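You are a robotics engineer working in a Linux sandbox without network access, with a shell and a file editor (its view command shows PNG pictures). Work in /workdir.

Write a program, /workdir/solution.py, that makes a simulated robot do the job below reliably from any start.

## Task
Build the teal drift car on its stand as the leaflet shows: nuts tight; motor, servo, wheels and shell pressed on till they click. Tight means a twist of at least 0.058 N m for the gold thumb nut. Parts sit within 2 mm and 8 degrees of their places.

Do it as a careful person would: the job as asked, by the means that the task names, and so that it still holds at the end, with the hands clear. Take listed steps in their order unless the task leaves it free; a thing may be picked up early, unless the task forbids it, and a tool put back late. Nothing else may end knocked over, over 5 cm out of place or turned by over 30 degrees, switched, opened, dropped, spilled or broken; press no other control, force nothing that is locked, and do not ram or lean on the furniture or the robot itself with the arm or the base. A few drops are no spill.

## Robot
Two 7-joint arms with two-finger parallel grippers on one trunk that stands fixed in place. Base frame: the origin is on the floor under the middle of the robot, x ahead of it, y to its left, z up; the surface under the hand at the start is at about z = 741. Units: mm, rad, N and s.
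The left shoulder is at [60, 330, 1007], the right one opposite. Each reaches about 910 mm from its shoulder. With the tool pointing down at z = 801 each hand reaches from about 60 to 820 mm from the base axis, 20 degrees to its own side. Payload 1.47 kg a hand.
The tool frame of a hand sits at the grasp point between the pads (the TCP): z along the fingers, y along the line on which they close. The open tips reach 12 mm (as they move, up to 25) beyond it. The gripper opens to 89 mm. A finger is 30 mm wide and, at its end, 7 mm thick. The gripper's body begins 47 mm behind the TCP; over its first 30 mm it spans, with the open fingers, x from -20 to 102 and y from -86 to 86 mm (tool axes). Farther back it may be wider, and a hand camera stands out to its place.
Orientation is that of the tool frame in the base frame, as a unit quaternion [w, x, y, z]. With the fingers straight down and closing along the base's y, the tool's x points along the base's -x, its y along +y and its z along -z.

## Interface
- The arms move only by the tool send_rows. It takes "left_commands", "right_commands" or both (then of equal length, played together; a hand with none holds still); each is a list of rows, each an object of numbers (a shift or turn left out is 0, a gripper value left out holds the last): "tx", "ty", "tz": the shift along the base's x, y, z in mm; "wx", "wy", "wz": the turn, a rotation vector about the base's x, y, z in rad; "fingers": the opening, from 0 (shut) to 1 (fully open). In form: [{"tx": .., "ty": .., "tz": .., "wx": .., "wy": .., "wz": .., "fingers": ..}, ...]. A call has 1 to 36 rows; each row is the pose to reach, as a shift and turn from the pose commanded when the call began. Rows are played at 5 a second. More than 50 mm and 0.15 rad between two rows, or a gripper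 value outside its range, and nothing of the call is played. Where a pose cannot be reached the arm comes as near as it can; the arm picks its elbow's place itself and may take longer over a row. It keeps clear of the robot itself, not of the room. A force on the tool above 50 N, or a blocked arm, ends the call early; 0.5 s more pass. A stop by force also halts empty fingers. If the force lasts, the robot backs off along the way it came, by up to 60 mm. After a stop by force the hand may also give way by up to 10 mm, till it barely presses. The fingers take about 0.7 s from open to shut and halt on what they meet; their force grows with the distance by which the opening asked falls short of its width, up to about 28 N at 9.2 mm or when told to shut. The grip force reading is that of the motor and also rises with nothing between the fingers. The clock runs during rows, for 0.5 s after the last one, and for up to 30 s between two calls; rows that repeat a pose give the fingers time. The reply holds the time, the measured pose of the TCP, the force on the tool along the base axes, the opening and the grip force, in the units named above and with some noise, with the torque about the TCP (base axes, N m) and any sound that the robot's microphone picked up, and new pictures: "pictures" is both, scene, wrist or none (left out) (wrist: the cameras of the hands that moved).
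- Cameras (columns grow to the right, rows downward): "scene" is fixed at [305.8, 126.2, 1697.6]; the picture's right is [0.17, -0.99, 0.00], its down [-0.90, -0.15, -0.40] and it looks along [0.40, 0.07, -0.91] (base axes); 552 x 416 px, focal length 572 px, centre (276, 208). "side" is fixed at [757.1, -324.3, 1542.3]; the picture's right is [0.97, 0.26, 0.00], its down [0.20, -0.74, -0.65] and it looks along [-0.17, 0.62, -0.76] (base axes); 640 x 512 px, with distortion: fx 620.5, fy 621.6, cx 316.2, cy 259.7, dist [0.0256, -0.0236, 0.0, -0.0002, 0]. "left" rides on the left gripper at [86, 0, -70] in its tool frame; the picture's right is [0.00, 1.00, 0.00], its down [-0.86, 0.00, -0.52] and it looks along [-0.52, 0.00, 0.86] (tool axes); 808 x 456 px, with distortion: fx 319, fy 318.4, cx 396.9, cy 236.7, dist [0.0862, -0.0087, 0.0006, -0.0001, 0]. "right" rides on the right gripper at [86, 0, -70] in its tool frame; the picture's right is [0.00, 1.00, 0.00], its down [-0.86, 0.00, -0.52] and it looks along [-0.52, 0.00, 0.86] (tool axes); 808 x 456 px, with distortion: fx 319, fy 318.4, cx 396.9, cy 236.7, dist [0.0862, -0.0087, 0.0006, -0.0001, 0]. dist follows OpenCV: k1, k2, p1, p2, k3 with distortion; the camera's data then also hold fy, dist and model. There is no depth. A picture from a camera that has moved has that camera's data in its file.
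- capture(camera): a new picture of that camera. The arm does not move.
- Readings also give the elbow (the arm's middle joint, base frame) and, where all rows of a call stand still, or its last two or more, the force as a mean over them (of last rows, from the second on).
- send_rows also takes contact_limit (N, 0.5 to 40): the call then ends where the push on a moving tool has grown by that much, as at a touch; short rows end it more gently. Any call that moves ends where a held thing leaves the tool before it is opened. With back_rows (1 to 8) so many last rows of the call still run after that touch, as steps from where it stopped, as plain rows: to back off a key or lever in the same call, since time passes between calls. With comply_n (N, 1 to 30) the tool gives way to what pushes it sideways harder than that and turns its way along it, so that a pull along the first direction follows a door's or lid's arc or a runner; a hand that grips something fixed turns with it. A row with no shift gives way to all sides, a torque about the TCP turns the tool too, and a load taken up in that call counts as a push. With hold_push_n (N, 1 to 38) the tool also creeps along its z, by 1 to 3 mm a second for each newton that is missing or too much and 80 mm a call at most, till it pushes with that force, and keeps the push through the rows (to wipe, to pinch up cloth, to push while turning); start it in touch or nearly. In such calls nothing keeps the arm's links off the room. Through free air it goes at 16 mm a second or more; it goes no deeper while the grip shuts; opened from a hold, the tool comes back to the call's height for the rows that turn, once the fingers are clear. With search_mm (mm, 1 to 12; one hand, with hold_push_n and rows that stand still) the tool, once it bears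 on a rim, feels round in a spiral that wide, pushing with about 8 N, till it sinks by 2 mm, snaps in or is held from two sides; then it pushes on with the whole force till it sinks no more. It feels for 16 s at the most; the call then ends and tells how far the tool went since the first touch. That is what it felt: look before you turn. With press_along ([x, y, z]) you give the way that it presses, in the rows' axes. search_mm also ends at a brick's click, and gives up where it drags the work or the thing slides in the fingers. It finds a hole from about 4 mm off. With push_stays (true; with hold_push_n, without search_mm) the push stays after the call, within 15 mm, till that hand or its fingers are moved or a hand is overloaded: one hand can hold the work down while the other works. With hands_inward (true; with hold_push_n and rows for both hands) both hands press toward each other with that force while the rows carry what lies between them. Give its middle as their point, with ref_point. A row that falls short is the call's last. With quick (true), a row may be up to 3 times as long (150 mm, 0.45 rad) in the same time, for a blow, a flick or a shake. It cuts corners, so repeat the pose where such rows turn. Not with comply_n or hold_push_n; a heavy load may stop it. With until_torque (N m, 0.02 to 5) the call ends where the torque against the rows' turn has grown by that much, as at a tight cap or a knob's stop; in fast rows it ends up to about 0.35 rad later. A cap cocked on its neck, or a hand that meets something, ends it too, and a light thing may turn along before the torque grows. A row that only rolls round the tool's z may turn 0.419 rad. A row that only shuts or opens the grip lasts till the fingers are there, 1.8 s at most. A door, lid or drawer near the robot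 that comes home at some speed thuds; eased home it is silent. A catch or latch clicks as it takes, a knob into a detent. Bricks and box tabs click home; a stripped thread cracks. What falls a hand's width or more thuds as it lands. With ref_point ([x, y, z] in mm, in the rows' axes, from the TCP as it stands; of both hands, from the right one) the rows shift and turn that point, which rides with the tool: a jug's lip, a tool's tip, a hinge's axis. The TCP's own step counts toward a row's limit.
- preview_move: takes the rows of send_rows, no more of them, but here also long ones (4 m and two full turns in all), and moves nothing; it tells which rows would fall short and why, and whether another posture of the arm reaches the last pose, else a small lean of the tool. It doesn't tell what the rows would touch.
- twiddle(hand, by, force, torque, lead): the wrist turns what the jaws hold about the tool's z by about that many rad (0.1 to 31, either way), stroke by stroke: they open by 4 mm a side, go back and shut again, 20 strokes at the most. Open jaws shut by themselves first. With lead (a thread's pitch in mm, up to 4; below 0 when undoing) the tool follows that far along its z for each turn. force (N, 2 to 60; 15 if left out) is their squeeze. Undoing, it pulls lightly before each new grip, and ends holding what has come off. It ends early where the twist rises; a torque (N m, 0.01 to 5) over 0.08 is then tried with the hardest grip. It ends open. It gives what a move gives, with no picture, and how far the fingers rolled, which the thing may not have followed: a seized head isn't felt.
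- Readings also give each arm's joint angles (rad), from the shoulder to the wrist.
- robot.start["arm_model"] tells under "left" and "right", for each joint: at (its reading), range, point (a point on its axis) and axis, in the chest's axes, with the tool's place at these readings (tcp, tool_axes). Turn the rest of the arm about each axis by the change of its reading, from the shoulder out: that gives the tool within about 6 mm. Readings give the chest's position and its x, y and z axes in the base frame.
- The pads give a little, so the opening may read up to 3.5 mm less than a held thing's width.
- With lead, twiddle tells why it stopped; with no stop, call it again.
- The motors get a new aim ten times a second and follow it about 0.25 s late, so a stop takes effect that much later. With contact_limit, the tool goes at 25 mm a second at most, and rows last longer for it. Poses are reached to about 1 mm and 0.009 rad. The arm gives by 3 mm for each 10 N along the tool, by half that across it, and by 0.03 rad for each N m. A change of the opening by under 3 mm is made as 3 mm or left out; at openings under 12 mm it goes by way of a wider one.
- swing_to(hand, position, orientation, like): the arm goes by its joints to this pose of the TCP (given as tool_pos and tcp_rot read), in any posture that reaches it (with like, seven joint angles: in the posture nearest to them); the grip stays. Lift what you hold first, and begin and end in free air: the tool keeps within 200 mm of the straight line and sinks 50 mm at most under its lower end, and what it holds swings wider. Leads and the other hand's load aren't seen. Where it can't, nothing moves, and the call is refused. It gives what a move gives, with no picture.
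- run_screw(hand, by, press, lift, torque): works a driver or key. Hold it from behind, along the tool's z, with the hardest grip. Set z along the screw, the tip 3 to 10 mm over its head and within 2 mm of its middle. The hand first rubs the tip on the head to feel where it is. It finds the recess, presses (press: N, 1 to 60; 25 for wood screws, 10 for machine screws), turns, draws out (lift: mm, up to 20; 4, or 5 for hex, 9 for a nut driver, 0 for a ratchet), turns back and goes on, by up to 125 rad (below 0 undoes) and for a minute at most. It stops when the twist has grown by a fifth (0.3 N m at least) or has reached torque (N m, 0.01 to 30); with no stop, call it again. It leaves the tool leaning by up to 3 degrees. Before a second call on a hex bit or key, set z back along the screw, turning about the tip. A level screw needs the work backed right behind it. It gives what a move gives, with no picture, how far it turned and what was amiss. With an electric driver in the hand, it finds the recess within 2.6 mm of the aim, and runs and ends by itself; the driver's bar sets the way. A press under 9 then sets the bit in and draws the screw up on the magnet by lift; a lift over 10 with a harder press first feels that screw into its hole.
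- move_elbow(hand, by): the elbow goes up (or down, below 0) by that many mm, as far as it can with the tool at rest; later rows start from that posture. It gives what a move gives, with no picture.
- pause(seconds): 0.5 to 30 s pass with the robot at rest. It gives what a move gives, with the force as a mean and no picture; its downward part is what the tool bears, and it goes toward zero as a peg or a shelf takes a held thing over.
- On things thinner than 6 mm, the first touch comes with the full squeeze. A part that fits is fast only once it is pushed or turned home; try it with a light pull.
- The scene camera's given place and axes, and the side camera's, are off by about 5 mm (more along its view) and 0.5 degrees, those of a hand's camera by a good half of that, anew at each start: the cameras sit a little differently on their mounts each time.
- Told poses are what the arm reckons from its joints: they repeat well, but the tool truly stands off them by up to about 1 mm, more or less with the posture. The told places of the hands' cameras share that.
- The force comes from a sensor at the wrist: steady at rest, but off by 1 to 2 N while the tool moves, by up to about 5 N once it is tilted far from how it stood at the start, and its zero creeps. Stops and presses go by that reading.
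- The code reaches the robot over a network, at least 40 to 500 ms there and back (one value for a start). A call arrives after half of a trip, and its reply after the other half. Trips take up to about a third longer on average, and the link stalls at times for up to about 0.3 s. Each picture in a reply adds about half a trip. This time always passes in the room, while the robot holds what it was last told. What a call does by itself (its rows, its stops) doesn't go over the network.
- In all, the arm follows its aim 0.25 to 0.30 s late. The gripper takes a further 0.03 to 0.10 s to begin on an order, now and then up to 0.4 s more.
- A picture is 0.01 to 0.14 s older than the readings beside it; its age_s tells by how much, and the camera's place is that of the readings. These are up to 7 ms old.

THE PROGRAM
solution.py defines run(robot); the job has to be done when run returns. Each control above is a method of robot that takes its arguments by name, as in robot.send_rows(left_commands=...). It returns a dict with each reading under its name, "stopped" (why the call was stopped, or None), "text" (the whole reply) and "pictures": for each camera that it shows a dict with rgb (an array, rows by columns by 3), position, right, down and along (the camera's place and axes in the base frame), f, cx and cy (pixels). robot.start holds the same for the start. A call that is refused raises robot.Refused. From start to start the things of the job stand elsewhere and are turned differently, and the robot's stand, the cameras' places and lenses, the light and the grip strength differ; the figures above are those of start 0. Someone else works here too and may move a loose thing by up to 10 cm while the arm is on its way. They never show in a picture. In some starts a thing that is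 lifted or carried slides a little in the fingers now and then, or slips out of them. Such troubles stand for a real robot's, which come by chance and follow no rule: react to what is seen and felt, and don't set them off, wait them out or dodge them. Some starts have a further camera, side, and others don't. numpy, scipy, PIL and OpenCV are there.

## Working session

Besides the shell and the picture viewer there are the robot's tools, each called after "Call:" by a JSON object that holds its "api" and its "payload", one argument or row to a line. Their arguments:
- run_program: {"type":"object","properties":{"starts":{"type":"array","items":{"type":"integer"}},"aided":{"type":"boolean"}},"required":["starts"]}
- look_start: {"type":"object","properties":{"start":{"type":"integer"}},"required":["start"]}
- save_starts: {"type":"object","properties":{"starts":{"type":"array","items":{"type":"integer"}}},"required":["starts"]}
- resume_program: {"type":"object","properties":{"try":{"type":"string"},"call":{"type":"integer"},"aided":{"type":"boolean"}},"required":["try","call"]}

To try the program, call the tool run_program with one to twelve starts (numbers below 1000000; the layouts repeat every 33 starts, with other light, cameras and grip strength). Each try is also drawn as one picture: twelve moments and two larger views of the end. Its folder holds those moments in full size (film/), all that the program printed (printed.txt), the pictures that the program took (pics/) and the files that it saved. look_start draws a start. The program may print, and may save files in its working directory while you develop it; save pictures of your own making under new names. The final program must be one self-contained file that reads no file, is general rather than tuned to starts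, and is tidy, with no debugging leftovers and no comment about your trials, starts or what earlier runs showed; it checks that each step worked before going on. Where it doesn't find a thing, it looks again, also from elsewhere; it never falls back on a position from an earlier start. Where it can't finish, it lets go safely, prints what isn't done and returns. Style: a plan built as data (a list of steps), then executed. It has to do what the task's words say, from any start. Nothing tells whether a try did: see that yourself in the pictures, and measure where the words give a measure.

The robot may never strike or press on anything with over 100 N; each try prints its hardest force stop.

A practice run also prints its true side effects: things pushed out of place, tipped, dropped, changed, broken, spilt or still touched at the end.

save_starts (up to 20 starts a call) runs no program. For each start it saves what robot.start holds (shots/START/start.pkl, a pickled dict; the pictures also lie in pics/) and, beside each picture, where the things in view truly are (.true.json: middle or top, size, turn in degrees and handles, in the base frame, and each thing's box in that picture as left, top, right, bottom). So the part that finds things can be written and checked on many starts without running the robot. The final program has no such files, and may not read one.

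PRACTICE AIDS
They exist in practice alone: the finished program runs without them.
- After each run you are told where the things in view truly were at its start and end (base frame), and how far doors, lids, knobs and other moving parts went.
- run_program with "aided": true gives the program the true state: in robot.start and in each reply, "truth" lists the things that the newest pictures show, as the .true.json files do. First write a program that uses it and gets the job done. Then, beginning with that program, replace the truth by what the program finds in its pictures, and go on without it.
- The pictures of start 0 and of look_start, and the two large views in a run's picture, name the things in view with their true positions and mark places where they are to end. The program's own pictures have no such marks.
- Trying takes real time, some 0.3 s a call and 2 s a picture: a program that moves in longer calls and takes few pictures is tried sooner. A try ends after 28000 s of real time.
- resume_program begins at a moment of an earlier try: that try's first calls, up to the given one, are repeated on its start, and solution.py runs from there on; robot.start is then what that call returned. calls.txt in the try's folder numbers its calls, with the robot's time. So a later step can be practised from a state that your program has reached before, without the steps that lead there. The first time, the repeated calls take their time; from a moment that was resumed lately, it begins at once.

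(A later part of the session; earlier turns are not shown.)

```bash
cd /workdir && cat build.sh && wc -l src/*.py *.py && cat src/a_geom.py src/b_view.py
```

```text
#!/bin/bash
# build.sh [dev files...] -> solution.py
cd /workdir; cat src/*.py "$@" > solution.py
   205 src/a_geom.py
   178 src/b_view.py
    60 src/c_calib.py
   178 src/d_kit.py
   257 src/e_arm.py
   383 src/f_plan.py
   179 src/g_find.py
   555 src/h_steps.py
     4 L.py
    27 armfit.py
    23 cam0.py
    24 col.py
    32 dev0.py
    48 dev1.py
    79 dev2.py
    22 dim_ch.py
    28 dim_parts.py
    23 dim_shell.py
    39 dims.py
    20 dv.py
    10 ed.py
    39 exp.py
    28 ft.py
    50 gridcal.py
    31 inj.py
   110 lib0.py
    13 meas.py
    11 mont.py
    20 off.py
    19 orth.py
    12 plot.py
    32 sim.py
    20 simr.py
  2185 solution.py
    29 stiff.py
     8 t.py
    19 t2.py
     7 util.py
  5007 total
"""Builds the teal drift car on its stand, in the order of the leaflet.

Lengths are mm and angles rad; poses are 4x4 matrices in the base frame unless said otherwise.
The car's frame has x from the bumper to the motor, z up and its origin under the chassis plate.
"""
import heapq
import itertools
import re
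from dataclasses import dataclass, field, replace
from functools import lru_cache

import cv2
import numpy as np
from scipy.spatial.transform import Rotation

X, Y, Z = np.eye(3)
DEG = np.pi / 180


class Trouble(Exception):
    """A step did not go as planned."""


class Mishap(Trouble):
    """The same, and the part may have tipped over."""


# ---------------------------------------------------------------- geometry

def rot(vector):
    return cv2.Rodrigues(np.asarray(vector, float))[0]


def rotvec(matrix):
    return Rotation.from_matrix(matrix[:3, :3]).as_rotvec()


def pose(place=(0, 0, 0), turn=(0, 0, 0)):
    """A pose from a place and a rotation vector or matrix."""
    result = np.eye(4)
    result[:3, :3] = turn if np.ndim(turn) == 2 else rot(turn)
    result[:3, 3] = place
    return result


def inv(frame):
    return pose(-frame[:3, :3].T @ frame[:3, 3], frame[:3, :3].T)


def apply(frame, points):
    return np.asarray(points, float) @ frame[:3, :3].T + frame[:3, 3]


def shifted(frame, by):
    return pose(by) @ frame


def nudged(frame, step):
    """The pose after a small step in its own axes: three mm, then three hundredths of a rad."""
    return frame @ pose(step[:3], np.asarray(step[3:6]) / 100)


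def step_between(first, second):
    relative = inv(first) @ second
    return np.r_[relative[:3, 3], 100 * rotvec(relative)]


def gap(first, second):
    """Distance and angle between two poses."""
    step = step_between(first, second)
    return np.linalg.norm(step[:3]), np.linalg.norm(step[3:]) / 100


def unit(vectors):
    return vectors / (np.linalg.norm(vectors, axis=-1, keepdims=True) + 1e-12)


def orthonormal(matrix):
    left, _, right = np.linalg.svd(matrix)
    return left @ right


def heading(direction):
    return np.arctan2(direction[1], direction[0])


# ---------------------------------------------------------------- shapes

@dataclass
class Solid:
    """A convex prism given by its two end faces, corner by corner. A curved one shows no edges between them."""
    ends: np.ndarray
    colour: str
    curved: bool = False

    def at(self, frame):
        return Solid(apply(frame, self.ends), self.colour, self.curved)

    def planes(self):
        """Outward normals and offsets of the side faces, then of the two end faces."""
        first, second = self.ends
        normals = np.vstack([np.cross(np.roll(first, -1, 0) - first, second - first),
                             [np.cross(end - end.mean(0), np.roll(end, -1, 0) - end).sum(0) for end in self.ends]])
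        anchors = np.vstack([first, self.ends[:, 0]])
        normals = unit(normals * np.sign(((anchors - self.ends.mean((0, 1))) * normals).sum(1))[:, None])
        return normals, (normals * anchors).sum(1)


@dataclass
class Patch:
    """A hole or a window in a surface: its outline, the way that it faces and the colour round it."""
    outline: np.ndarray
    normal: np.ndarray
    colour: str

    def at(self, frame):
        return Patch(apply(frame, self.outline), frame[:3, :3] @ self.normal, self.colour)


def prism(outline, span, colour, axis=2, curved=False):
    """An outline drawn out along an axis; the outline is in the two axes that follow that one."""
    ends = [np.c_[outline, np.full(len(outline), level)] for level in span]
    return Solid(np.roll(np.array(ends, float), axis + 1, axis=2), colour, curved)


def block(xs, ys, zs, colour):
    return prism([(xs[0], ys[0]), (xs[1], ys[0]), (xs[1], ys[1]), (xs[0], ys[1])], zs, colour)


def circle(centre, radius, axis, sides):
    angles = (np.arange(sides) + 0.5) * 2 * np.pi / sides
    return np.roll(centre, -axis - 1)[:2] + radius * np.c_[np.cos(angles), np.sin(angles)]


def rod(centre, radius, span, colour, axis=2):
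    """A cylinder along an axis; the centre's own coordinate on that axis is not used."""
    return prism(circle(centre, radius, axis, 24 if radius > 3.5 else 12), span, colour, axis, True)


def disc(centre, radius, normal, colour):
    """A round patch that faces along one of the axes."""
    axis = int(np.argmax(abs(normal)))
    return Patch(prism(circle(centre, radius, axis, 16), [centre[axis]], colour, axis).ends[0], normal, colour)


def slab(half_x, half_y, radius, zs, colour):
    """A plate with rounded corners."""
    angles = np.linspace(0, np.pi / 2, 5)
    arcs = [np.array([sx * (half_x - radius), sy * (half_y - radius)])
            + radius * np.c_[np.cos(angles + k * np.pi / 2), np.sin(angles + k * np.pi / 2)]
            for k, (sx, sy) in enumerate(((1, 1), (-1, 1), (-1, -1), (1, -1)))]
    return prism(np.vstack(arcs), zs, colour, 2, True)


def both(half):
    return -half, half


class Shape:
    """Solids and patches with points sampled along their edges. `blurred` solids have no edges to go by."""

    def __init__(self, solids, patches=(), blurred=(), spacing=1.0):
        self.sharp, self.patches, self.blurred = list(solids), list(patches), list(blurred)
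        self.solids = self.sharp + self.blurred
        self.planes = [solid.planes() for solid in self.solids]
        self.corners = np.vstack([solid.ends.reshape(-1, 3) for solid in self.solids])
        edges = []
        for solid, (normals, _) in zip(self.sharp, self.planes):
            (first, second), paint = solid.ends, (solid.colour, solid.ends.mean((0, 1)))
            for k in range(len(first)):
                after = (k + 1) % len(first)
                edges += [(first[k], first[after], normals[k], normals[-2], False, *paint),
                          (second[k], second[after], normals[k], normals[-1], False, *paint),
                          (first[k], second[k], normals[k], normals[k - 1], solid.curved, *paint)]
        for patch in self.patches:
            edges += [(start, stop, patch.normal, 0 * X, False, patch.colour, start + stop - patch.outline.mean(0))
                      for start, stop in zip(patch.outline, np.roll(patch.outline, -1, 0))]
        starts, stops, left, right, soft, colours, insides = (np.array(column) for column in zip(*edges))
        counts = np.maximum(1, np.round(np.linalg.norm(stops - starts, axis=1) / spacing)).astype(int)
        edge = np.repeat(np.arange(len(edges)), counts)
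        share = np.concatenate([(np.arange(count) + 0.5) / count for count in counts])
        self.points = starts[edge] + share[:, None] * (stops - starts)[edge]
        self.tangents, self.soft = unit(stops - starts)[edge], soft[edge]
        self.normals = np.stack([left, right], 1)[edge]
        self.colours, self.insides = colours[edge], insides[edge]

    def hides(self, points, eye):
        """Which of the points lie behind or inside a solid, seen from the eye."""
        hidden = np.zeros(len(points), bool)
        rays = eye - points
        for normals, offsets in self.planes:
            rate, room = rays @ normals.T, offsets - 0.05 - points @ normals.T
            reach = room / np.where(abs(rate) < 1e-9, 1e-9, rate)
            enter = np.where(rate < 0, reach, 0).max(1)
            hidden |= np.maximum(enter, 0) < np.where(rate >= 0, reach, 1).min(1)
        return hidden

    def seen_edges(self, eye):
        """The edge samples that show from the eye, and which of them are on an outline."""
        facing = np.einsum('nkc,nc->nk', self.normals, unit(eye - self.points))
        facing = facing > np.where(self.normals[:, 1].any(1), 0.03, 0.3)[:, None]
        outline = facing[:, 0] ^ facing[:, 1]
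        index = np.flatnonzero(outline | (facing[:, 0] & ~self.soft))
        index = index[~self.hides(self.points[index], eye)]
        return index, outline[index]

# ---------------------------------------------------------------- pictures

PAINTS = {  # hue in degrees and how far it may stray, the least saturation, the least brightness beside the mat's
    'red': (354, 9, 0.55, 0.12), 'orange': (24.5, 7, 0.72, 0.2), 'gold': (39, 7, 0.42, 0.2), 'tan': (31, 5, 0.35, 0.2),
    'yellow': (50, 7, 0.55, 0.15), 'green': (146, 18, 0.4, 0.1), 'teal': (187, 11, 0.4, 0.1),
    'azure': (209, 7, 0.6, 0.2), 'blue': (226, 10, 0.45, 0.15), 'pink': (333, 11, 0.35, 0.15)}


class View:
    """A picture with its camera; `mount` corrects the told camera pose."""

    def __init__(self, picture, mount=np.eye(4)):
        axes = np.array([picture['right'], picture['down'], picture['along']], float).T
        self.told = pose(picture['position'], orthonormal(axes))
        self.frame = self.told @ mount
        self.rgb = np.asarray(picture['rgb'])[:, :, :3]
        self.focal = np.array([picture['f'], picture.get('fy') or picture['f']], float)
        self.centre = np.array([picture['cx'], picture['cy']], float)
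        self.dist = np.zeros(5) if picture.get('dist') is None else np.array(picture['dist'], float)
        self.size = np.array(self.rgb.shape[1::-1])
        self.screens = []

    @property
    def eye(self):
        return self.frame[:3, 3]

    def project(self, points, frame=None):
        frame = self.frame if frame is None else frame
        local = (np.asarray(points, float) - frame[:3, 3]) @ frame[:3, :3]
        flat = np.clip(local[..., :2] / np.maximum(local[..., 2:], 1e-3), -1.8, 1.8)
        x, y = flat[..., 0], flat[..., 1]
        k1, k2, p1, p2, k3 = self.dist
        r2 = x * x + y * y
        gain = 1 + r2 * (k1 + r2 * (k2 + r2 * k3))
        bent = np.stack([x * gain + 2 * p1 * x * y + p2 * (r2 + 2 * x * x),
                         y * gain + p1 * (r2 + 2 * y * y) + 2 * p2 * x * y], -1)
        return bent * self.focal + self.centre

    def on_level(self, pixels, z):
        """Where the rays through these pixels meet a level plane."""
        lens = np.array([[self.focal[0], 0, self.centre[0]], [0, self.focal[1], self.centre[1]], [0, 0, 1]])
        flat = cv2.undistortPointsIter(np.asarray(pixels, float).reshape(-1, 1, 2), lens, self.dist,
                                       None, None, (3, 30, 1e-8)).reshape(-1, 2)
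        rays = np.c_[flat, np.ones(len(flat))] @ self.frame[:3, :3].T
        return self.eye + rays * ((z - self.eye[2]) / np.minimum(rays[:, 2], -1e-3))[:, None]

    def scale(self, points):
        """Pixels for each mm at these points."""
        return self.focal[0] / np.maximum((points - self.eye) @ self.frame[:3, 2], 1)

    def shows(self, points, screens=()):
        """Which of the points are in the picture and not behind one of these screens or of its own."""
        points = np.atleast_2d(points)
        pixels = self.project(points)
        shown = ((pixels > 4) & (pixels < self.size - 5)).all(-1)
        for shape, frame in [*self.screens, *screens]:
            index = np.flatnonzero(shown)
            back = inv(frame)
            shown[index] = ~shape.hides(apply(back, points[index]), apply(back, self.eye))
        return shown

    @lru_cache(12)
    def smooth(self):
        return cv2.GaussianBlur(self.rgb.astype(np.float32), (0, 0), 0.6)

    @lru_cache(12)
    def hsv(self):
        """Hue, saturation and brightness, taken against the grey of the mat."""
        pixels = self.smooth()[::4, ::4].reshape(-1, 3)
        top = pixels.max(1)
        grey = pixels[(np.ptp(pixels, axis=1) <= 0.3 * top) & (top >= np.median(top))]
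        white = np.median(grey, axis=0) if len(grey) else np.full(3, 150, np.float32)
        return cv2.split(cv2.cvtColor(self.smooth() / white, cv2.COLOR_RGB2HSV))

    @lru_cache(60)
    def match(self, colour):
        """How well each pixel has that colour, from 0 to 1."""
        hue, saturation, value = self.hsv()
        if colour == 'black':
            tests = [(0.6 - value) / 0.2, (0.14 - saturation * value) / 0.05]
        elif colour in PAINTS:
            middle, stray, vivid, bright = PAINTS[colour]
            tests = [2 - abs((hue - middle + 180) % 360 - 180) / (0.7 * stray),
                     0.5 + (saturation - vivid) / 0.2, 2 * value / bright - 1]
        else:
            tests = [(value - 0.2) / 0.2, (0.45 - saturation) / 0.2]
        return np.clip(np.minimum.reduce(tests), 0, 1)


def profiles(image, pixels, normals, offsets, along=(-1.5, 0, 1.5)):
    """The image sampled across an edge at each pixel, averaged along the edge."""
    tangents = normals[:, ::-1] * [1, -1]
    total = 0
    for side in along:
        at = (pixels + side * tangents)[:, None] + offsets[..., None] * normals[:, None]
        at = at.astype(np.float32)
        total = total + cv2.remap(image, at[..., 0], at[..., 1], cv2.INTER_CUBIC, borderMode=cv2.BORDER_REPLICATE)
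    return total / len(along)


def find_edges(view, shape, frame, index, outline, reach):
    """Looks up to `reach` px across these edge samples: the pixels found, their normals and their weights.

    On the outline of a painted solid, an edge counts by how much of that paint ends at it.
    """
    points = apply(frame, shape.points[index])
    pixels = view.project(points)
    run = view.project(points + 0.1 * shape.tangents[index] @ frame[:3, :3].T) - pixels
    normals = unit(run)[:, ::-1] * [-1, 1]
    normals *= np.where(((view.project(apply(frame, shape.insides[index])) - pixels) * normals).sum(1) > 0, -1, 1)[:, None]
    offsets = np.arange(-np.ceil(reach) - 1.5, np.ceil(reach) + 1.6, 0.5)
    colours = profiles(view.smooth(), pixels, normals, offsets)
    change = np.linalg.norm(colours[:, 2:] - colours[:, :-2], axis=2)
    middle, level, offsets = change[:, 1:-1], cv2.blur(colours.max(2), (5, 1))[:, 2:-2], offsets[2:-2]
    strength = middle / np.sqrt(level + 15)
    worth = ((middle >= change[:, :-2]) & (middle > change[:, 2:])).astype(float)
    for colour in set(shape.colours[index]) & set(PAINTS):
        rows = np.flatnonzero(outline & (shape.colours[index] == colour))
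        if len(rows):
            inside, outside = (profiles(view.match(colour), pixels[rows], normals[rows], offsets + side)
                               for side in (-1.8, 1.8))
            worth[rows] *= np.clip(0.1 + 1.5 * (inside - outside), 0.1, 1)
    best = (np.sqrt(strength) * worth * np.exp(-0.5 * (offsets / (0.7 * reach)) ** 2)).argmax(1)
    rows = np.arange(len(points))
    before, peak, after = (change[rows, best + k] for k in range(3))
    found = offsets[best] + 0.25 * (before - after) / np.minimum(before - 2 * peak + after, -1e-6)
    weights = np.clip(strength[rows, best] - 0.25, 0, 1) * worth[rows, best] * (abs(found) <= reach)
    weights *= np.linalg.norm(run, axis=1) > 0.025 * view.scale(points)
    return pixels + np.clip(found, -reach, reach)[:, None] * normals, normals, weights


def jacobian(residuals, size):
    here = residuals(np.zeros(size))
    return here, np.array([(residuals(1e-3 * e) - here) * 1e3 for e in np.eye(size)]).T


def freedoms(axes, spread):
    """A spread given in some frame as rows for `fit_edges`; `axes` is the part's pose in that frame."""
    return np.diag(spread) @ np.kron(np.eye(2), axes[:3, :3])


def fit_edges(views, shape, start, spread, screens=(), reaches=(5, 3, 2, 1.5), prior=None):
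    """Refines a pose on the edges in the views.

    `spread` says how far the pose may be from `prior`, in the units of `nudged`; a row of it for each
    freedom that has its own direction. Returns the pose and the share of the outline that was found.
    """
    frame, prior = start, start if prior is None else prior
    rows = np.diag(spread) if np.ndim(spread) == 1 else spread
    stiffness = np.linalg.inv(rows.T @ rows + 1e-8 * np.eye(6))
    samples = []
    for view in views:
        index, outline = shape.seen_edges(apply(inv(frame), view.eye))
        shown = view.shows(apply(frame, shape.points[index]), screens)
        if shown.sum() > 8:
            samples.append((view, index[shown], outline[shown]))
    if not samples:
        return start, 0.0
    outline = np.concatenate([sample[2] for sample in samples])
    for reach in reaches:
        found = [find_edges(view, shape, frame, *sample, reach) for view, *sample in samples]
        weights = np.concatenate([f[2] for f in found])

        def residuals(step):
            moved = nudged(frame, step)
            return np.concatenate([((view.project(apply(moved, shape.points[index])) - pixels) * normals).sum(1)
                                   for (view, index, _), (pixels, normals, _) in zip(samples, found)])

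        errors, slopes = jacobian(residuals, 6)
        off, step = step_between(prior, frame), np.zeros(6)
        for tolerance in np.geomspace(reach, max(0.25 * reach, 0.4), 6):
            trust = weights * np.where(outline, 1, 0.3) / (1 + ((errors + slopes @ step) / tolerance) ** 2) ** 2
            weighted = slopes.T * trust / 0.8 ** 2
            step = -np.linalg.solve(weighted @ slopes + stiffness, weighted @ errors + stiffness @ off)
        frame, errors = nudged(frame, step), errors + slopes @ step
    return frame, float(np.mean(((weights > 0.12) & (abs(errors) < 0.9))[outline]))
```

```bash
cd /workdir && cat src/c_calib.py src/d_kit.py
```

```text
# ---------------------------------------------------------------- the hand cameras' mounts

def grid_rays(view, level):
    """For base x and y, the rays (camera axes) to points on the mat's grid lines that cross that axis."""
    mat = cv2.medianBlur(view.rgb, 9).astype(np.float32)
    grey = mat.mean(2)
    even = ((grey > 0.6 * np.percentile(grey, 80)) & (np.ptp(mat, axis=2) < 0.3 * grey)
            & (cv2.morphologyEx(grey, cv2.MORPH_GRADIENT, np.ones((7, 7))) < 0.12 * grey))
    ridge = even * (grey - cv2.GaussianBlur(view.rgb.astype(np.float32).mean(2), (0, 0), 0.7)) / (grey + 1)
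    across, along = np.meshgrid(np.arange(-280, 280, 0.5), np.arange(-280, 280, 1.0))
    rays = []
    for offsets in ((across, along), (along, across)):
        points = np.stack([*offsets, 0 * along], -1) + [view.eye[0], view.eye[1], level]
        pixels = view.project(points).astype(np.float32)
        bands = cv2.remap(ridge, pixels[..., 0], pixels[..., 1], cv2.INTER_LINEAR).reshape(-1, 14, 1120)
        least = bands.reshape(-1, 2, 7, 1120).mean(2).min(1)
        bands, middles = bands.mean(1), points.reshape(-1, 14, 1120, 3).mean(1)
        row, column = np.nonzero(((bands == cv2.dilate(bands, np.ones((1, 21)))) & (least > 0.012))[:, 1:-1])
        before, peak, after = (bands[row, column + k] for k in range(3))
        share = 0.5 * (before - after) / np.minimum(before - 2 * peak + after, -1e-9)
        found = middles[row, column + 1] + share[:, None] * (middles[0, 1] - middles[0, 0])
        rays.append(unit(apply(inv(view.frame), found)))
    return rays


def calibrate(views, level):
    """Finds how a hand camera sits off its told pose, from views of the mat's grid at about that level.

    Returns the correction, the mat's level and how many of the points found lie on the grid.
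    """
    rays = [grid_rays(view, level) for view in views]
    middle = np.mean([view.eye for view in views], axis=0)

    def on_mat(values):
        frames = [nudged(view.told, values[:6]) for view in views]
        lines = []
        for axis in range(2):
            ways = np.vstack([found[axis] @ frame[:3, :3].T for found, frame in zip(rays, frames)])
            eyes = np.repeat([frame[:3, 3] for frame in frames], [len(found[axis]) for found in rays], axis=0)
            points = eyes + ways * ((level + values[6] - eyes[:, 2]) / ways[:, 2])[:, None] - middle
            lines.append(points @ rot(Z * values[7] / 100)[:, axis])
        return lines

    def residuals(values):
        return np.concatenate([(places - first + spacing / 2) % spacing - spacing / 2 for places, first, spacing
                               in zip(on_mat(values), values[8:10], values[10:12])])

    values, spacings = np.zeros(12), np.arange(44, 58, 0.1)
    for axis, places in enumerate(on_mat(values)):
        waves = np.exp(2j * np.pi * places / spacings[:, None]).sum(1)
        best = abs(waves).argmax()
        values[[8 + axis, 10 + axis]] = spacings[best] * np.angle(waves[best]) / (2 * np.pi), spacings[best]
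    stiffness = np.diag(np.r_[np.full(3, 1 / 3 ** 2), np.full(3, 1 / 0.6 ** 2), 1 / 1.5 ** 2, 1, np.full(4, 1e-6)])
    for tolerance in np.geomspace(6, 0.3, 12):
        errors, slopes = jacobian(lambda step: residuals(values + step), 12)
        weighted = slopes.T * (abs(slopes) < 1e3).all(1) / (1 + (errors / tolerance) ** 2) ** 2 / tolerance ** 2
        values -= np.linalg.solve(weighted @ slopes + stiffness, weighted @ errors + stiffness @ values)
    return nudged(np.eye(4), values[:6]), level + values[6], int((abs(residuals(values)) < 0.4).sum())


# ---------------------------------------------------------------- the kit

@dataclass
class Grip:
    """Two opposite faces of a part: the axis across them, where they lie on it, points spread over them,
    how far beyond their middle the finger tips may reach, and by how many degrees the pads may lean on them."""
    axis: int
    span: tuple
    face: np.ndarray
    depths: tuple
    leans: tuple

    @property
    def width(self):
        return self.span[1] - self.span[0]

    @property
    def area(self):
        return np.sort(np.ptp(self.face, axis=0))[1:].prod()


def flat_grip(axis, span, first, second, depths=(-1, 0, 1, 2, 3, 4.5, 6, 8), leans=(0,)):
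    """Faces that cover these ranges of the two axes after the grip's axis."""
    a, b = np.meshgrid(*(np.linspace(low, high, 17)[1::2] for low, high in (first, second)))
    return Grip(axis, span, np.roll(np.c_[a.ravel(), b.ravel(), np.full(64, np.mean(span))], axis + 1, axis=1),
                depths, leans)


UPRIGHT, OVER = pose(), pose(turn=X * np.pi)
SIDES, ENDS = ([pose(turn=s * axis * np.pi / 2) for s in (1, -1)] for axis in (X, Y))


@dataclass(eq=False)
class Kind:
    """A kind of part. Its frame has z up as it is to sit; the first grip is the one to fit it with."""
    name: str
    colour: str
    shape: Shape
    spans: list
    grips: list = ()
    spins: int = 1
    rests: tuple = (UPRIGHT,)

    def turns(self):
        """The turns about z that leave the part as it was."""
        return np.array([pose(turn=Z * 2 * np.pi * k / self.spins) for k in range(self.spins)])

    @property
    def middle(self):
        return Z * (self.shape.corners.min(0) + self.shape.corners.max(0)) / 2

    @property
    def size(self):
        return np.ptp(self.shape.corners, axis=0).max()

    @property
    def area(self):
        return np.sort(np.ptp(self.shape.corners, axis=0))[1:].prod()

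    def apart(self, first, second):
        """How far two poses of the part differ: at its middle, and in angle."""
        turns = inv(first) @ second @ self.turns()
        cosine = (np.trace(turns[:, :3, :3], axis1=1, axis2=2).max() - 1) / 2 if self.spins < 3 else turns[0, 2, 2]
        return np.linalg.norm(apply(first, self.middle) - apply(second, self.middle)), np.arccos(np.clip(cosine, -1, 1))


def brick(name, colour, half_x, half_y, height, radius, patches=()):
    xs, ys, zs = both(half_x), both(half_y), (0, height)
    grips = [flat_grip(0, xs, both(half_y - radius / 2), zs), flat_grip(1, ys, zs, both(half_x - radius))]
    return Kind(name, colour, Shape([slab(half_x, half_y, radius, zs, colour)], patches), [(xs, ys, zs)], grips, 2,
                (UPRIGHT, SIDES[0], ENDS[0]))


def arc(start, middle, stop):
    share = np.linspace(-1, 1, 7)[:-1, None]
    start, middle, stop = np.array([start, middle, stop], float)
    return middle + share * (stop - start) / 2 + share ** 2 * ((start + stop) / 2 - middle)


def pane(front, side, rear, nose, tail):
    """A window across the shell, from three points of its right edge and the middles of its other two."""
    front, side, rear, mirror = np.array([front, side, rear, (1, -1, 1)], float)
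    outline = [arc(front * mirror, nose, front), arc(front, side, rear), arc(rear, tail, rear * mirror),
               arc(rear * mirror, side * mirror, front * mirror)]
    return Patch(np.vstack(outline), unit(np.cross(rear - front, Y)), 'teal')


def shell_shape():
    def section(x, low, foot, top, high):
        return [(x, -foot, low), (x, foot, low), (x, top, high), (x, -top, high)]

    body = [(-76, 1, 25, 23, 14), (-62, 0, 28, 26, 22), (-31, 0, 29, 28, 27.5), (58, 0, 29, 27, 30), (76, 4, 27, 26, 30)]
    cabin = [(-30, 27, 27, 26, 27.5), (-2, 27, 28, 20, 40), (35, 27, 28, 20.5, 39.5), (56, 27, 27, 25, 30.4)]
    solids = [Solid(np.array([section(*a), section(*b)], float), 'teal')
              for run in (body, cabin) for a, b in zip(run, run[1:])]
    patches = [pane((-27.7, 26.2, 28.6), (-15, 23, 35), (-2.2, 20.2, 40.8), (-32.4, 0, 30.2), (-3.9, 0, 42.2)),
               pane((35.1, 20.9, 40.3), (45.6, 23.4, 36), (56.1, 25.8, 31.1), (35.9, 0, 41.7), (57.2, 0, 32.7)),
               Patch(slab(5, 27.2, 3.1, [32.5], 'black').ends[0] + 71.2 * X, Z, 'black')]
    return Shape([], [patch.at(pose(-1.2 * Z)) for patch in patches], solids, 1.5)


def chassis_solids():
    solids = [block(both(72.4), both(14.9), (0, FLOOR), 'black')]
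    for x, half_x, half_y in ((-32.07, 6, 12), (-5.6, 7.9, 22), (12.9, 8, 13.5), (62.47, 8, 12.5)):
        for s in (-1, 1):
            solids += [block((x + s * half_x, x + s * (half_x + 1.1)), both(half_y + 1.1), (FLOOR, 5.3), 'black'),
                       block((x - half_x, x + half_x), (s * half_y, s * (half_y + 1.1)), (FLOOR, 5.3), 'black')]
    solids += [block(xs, both(8.9), (FLOOR, 14.9), 'azure') for xs in ((-52.05, -38.6), (39.4, 52.4))]
    solids += [rod((x, 0, 0), 2.7, (14.9, 24.6), 'black') for x in POSTS]
    for x in STUDS:
        solids += [rod((x, 0, 0), 3.27, (FLOOR, SHOULDER), 'azure'), rod((x, 0, 0), 2, (SHOULDER, 22.6), 'metal')]
    for s in (-1, 1):
        solids += [block((-72.4, -61.5), (s * 14.9, s * 16.9), (0, FLOOR), 'black'),
                   block((-17.2, 21.35), (s * 14.9, s * 25), (0, FLOOR), 'black'),
                   block((-21.1, 25.1), (s * 25.5, s * 29), (-4, 3.3), 'metal'),
                   rod((-67.55, s * 10, 0), 1.5, (FLOOR, 12.2), 'metal')]
        for x in AXLES:
            solids += [block((x - 2.3, x + 2.3), (s * 16.2, s * 19), (2.6, 14.8), 'azure'),
                       rod((x, 0, AXLE_Z), 3.8, (s * 19, s * 21.5), 'metal', 1),
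                       rod((x, 0, AXLE_Z), 1.35, (s * 21.5, s * 26.8), 'metal', 1)]
    return solids + [rod((53.2, 0, 9.25), 7.1, (-15, -13), 'metal', 1)]


def spans_of(solids):
    return [tuple(zip(solid.ends.min((0, 1)), solid.ends.max((0, 1)))) for solid in solids]


FLOOR, SHOULDER, AXLE_Z = 1.86, 13.57, 9.38
POSTS, STUDS, AXLES = (-46.04, 49.44), (-19.06, 27.42), (-46.03, 44.97)
SPRINGS = [((x - 7, x + 3), both(16), (2, 16)) for x in AXLES]
STAND = [(both(56), both(35), (-55, -49)), (both(25), both(25), (-55, 0))]
CHASSIS = Kind('chassis', 'black', Shape(chassis_solids(), [], [block(*span, 'metal') for span in STAND], 1.5),
               spans_of(chassis_solids()) + SPRINGS + STAND)

MOTOR = Kind('motor', 'orange',
             Shape([block(both(11.83), both(7.38), (0, 3.84), 'black'), rod((0, 0, 8.83), 7.02, both(11.41), 'orange', 0),
                    rod((0, 0, 8.83), 2.74, (13.94, 16.23), 'gold', 0)]),
             [(both(11.8), both(7.4), (0, 15.9)), ((11.8, 16.2), both(2.8), (6, 11.6))],
             [flat_grip(0, (-11.41, 16.23), both(2.3), (6.5, 11.1)), flat_grip(1, both(7.2), (1, 9.5), both(11))],
             rests=(UPRIGHT, OVER, *SIDES, ENDS[1]))
SERVO = Kind('servo', 'blue',
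             Shape([block(both(11.28), both(5.19), (0, 12.47), 'blue'), rod((5.79, 0, 0), 4.38, (12.83, 14.27), 'white')]),
             [(both(11.3), both(5.3), (0, 12.5)), ((1.4, 10.2), both(4.4), (12.5, 14.3))],
             [flat_grip(0, both(11.3), both(5), (0, 12.4)), flat_grip(1, both(5.3), (0, 12.4), both(11))],
             rests=(UPRIGHT, OVER, *SIDES, *ENDS))
CONTROLLER = replace(brick('speed controller', 'green', 12.9, 7.06, 10.85, 0.9),
                     shape=Shape([slab(12.9, 7.06, 0.9, (0, 8.86), 'green')], [],
                                 [block((x - 0.6, x + 0.6), both(6.8), (8.86, 10.85), 'green')
                                  for x in np.linspace(-11.2, 11.2, 9)]))
BATTERY = brick('battery', 'yellow', 21.35, 7.2, 10.3, 1.3)
BUMPER = brick('bumper', 'pink', 20.95, 4.96, 9.76, 3.4, [disc((x, 0, 9.77), 1.89, Z, 'pink') for x in both(10)])
DECK = Kind('top deck', 'red',
            Shape([slab(28.08, 8.02, 4, (0, 1.6), 'red')], [disc((x, 0, 1.61), 2.2, Z, 'red') for x in both(23.15)]),
            [(both(28), both(8), (0, 1.6))],
            [flat_grip(0, both(28.08), both(4), (0, 1.6), (1.2, 3.5, 4.5, 6)),
             flat_grip(1, both(8), (0, 1.6), both(12), (1.2, 3, 3.7, 4.5))], 2,
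            (UPRIGHT, pose(11.05 * Z)))
NUT = Kind('nut', 'gold', Shape([rod((0, 0, 0), 6.42, (2, 11.77), 'gold')], [disc((0, 0, 11.78), 1.93, Z, 'black')],
                                [rod((0, 0, 0), 4, (0, 2), 'gold')]),
           [(both(6.4), both(4.5), (0, 11.8)), (both(4.5), both(6.4), (0, 11.8))],
           [flat_grip(0, both(6.4), both(2), (2, 11.8))], 24, (UPRIGHT, OVER, SIDES[0]))
WHEEL = Kind('wheel', 'black', Shape([rod((0, 0, 0), 12.25, both(4.25), 'black')], [disc(4.26 * way, 10.2, way, 'black') for way in (Z, -Z)]),
             [(both(12.5), both(6), both(4.5)), (both(6), both(12.5), both(4.5)), (both(10), both(10), both(4.5))],
             [flat_grip(0, both(12.5), both(2.5), both(4))], 24, (SIDES[0], UPRIGHT, OVER))
SHELL = Kind('shell', 'teal', shell_shape(), [(both(78), both(30), (0, 32)), ((-25, 55), both(25), (32, 43))],
             [flat_grip(1, both(29.5), (8, 26), both(16), (4, 7, 10, 13), (0, -4, 4, -8, 8, -12, 12))], rests=(UPRIGHT, OVER, *SIDES))
RACK = Kind('rack', 'tan',
            Shape([slab(43.85, 14.9, 3, (0, 3.6), 'tan')]
                  + [block(x + np.array(xs), ys, (3.6, 8.6), 'tan') for x in both(22.1) for s in (-1, 1)
                     for xs, ys in ((both(11.4), (s * 5, s * 7.9)), ((s * 8.8, s * 11.4), both(5)))], spacing=1.5),
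            [(both(44), both(15), (0, 4)), (both(33.5), both(8), (4, 9))], spins=2)
REST = Kind('rest', 'tan',
            Shape([slab(21.4, 14.9, 2, (0, 3.3), 'tan')]
                  + [block((s * 15, s * 18.6), both(12.9), (3.3, 11.05), 'tan') for s in (-1, 1)]),
            [(both(21.4), both(14.9), (0, 3.3))] + [((s * 15, s * 18.6), both(12.9), (3.3, 11.05)) for s in (-1, 1)],
            spins=2)
```

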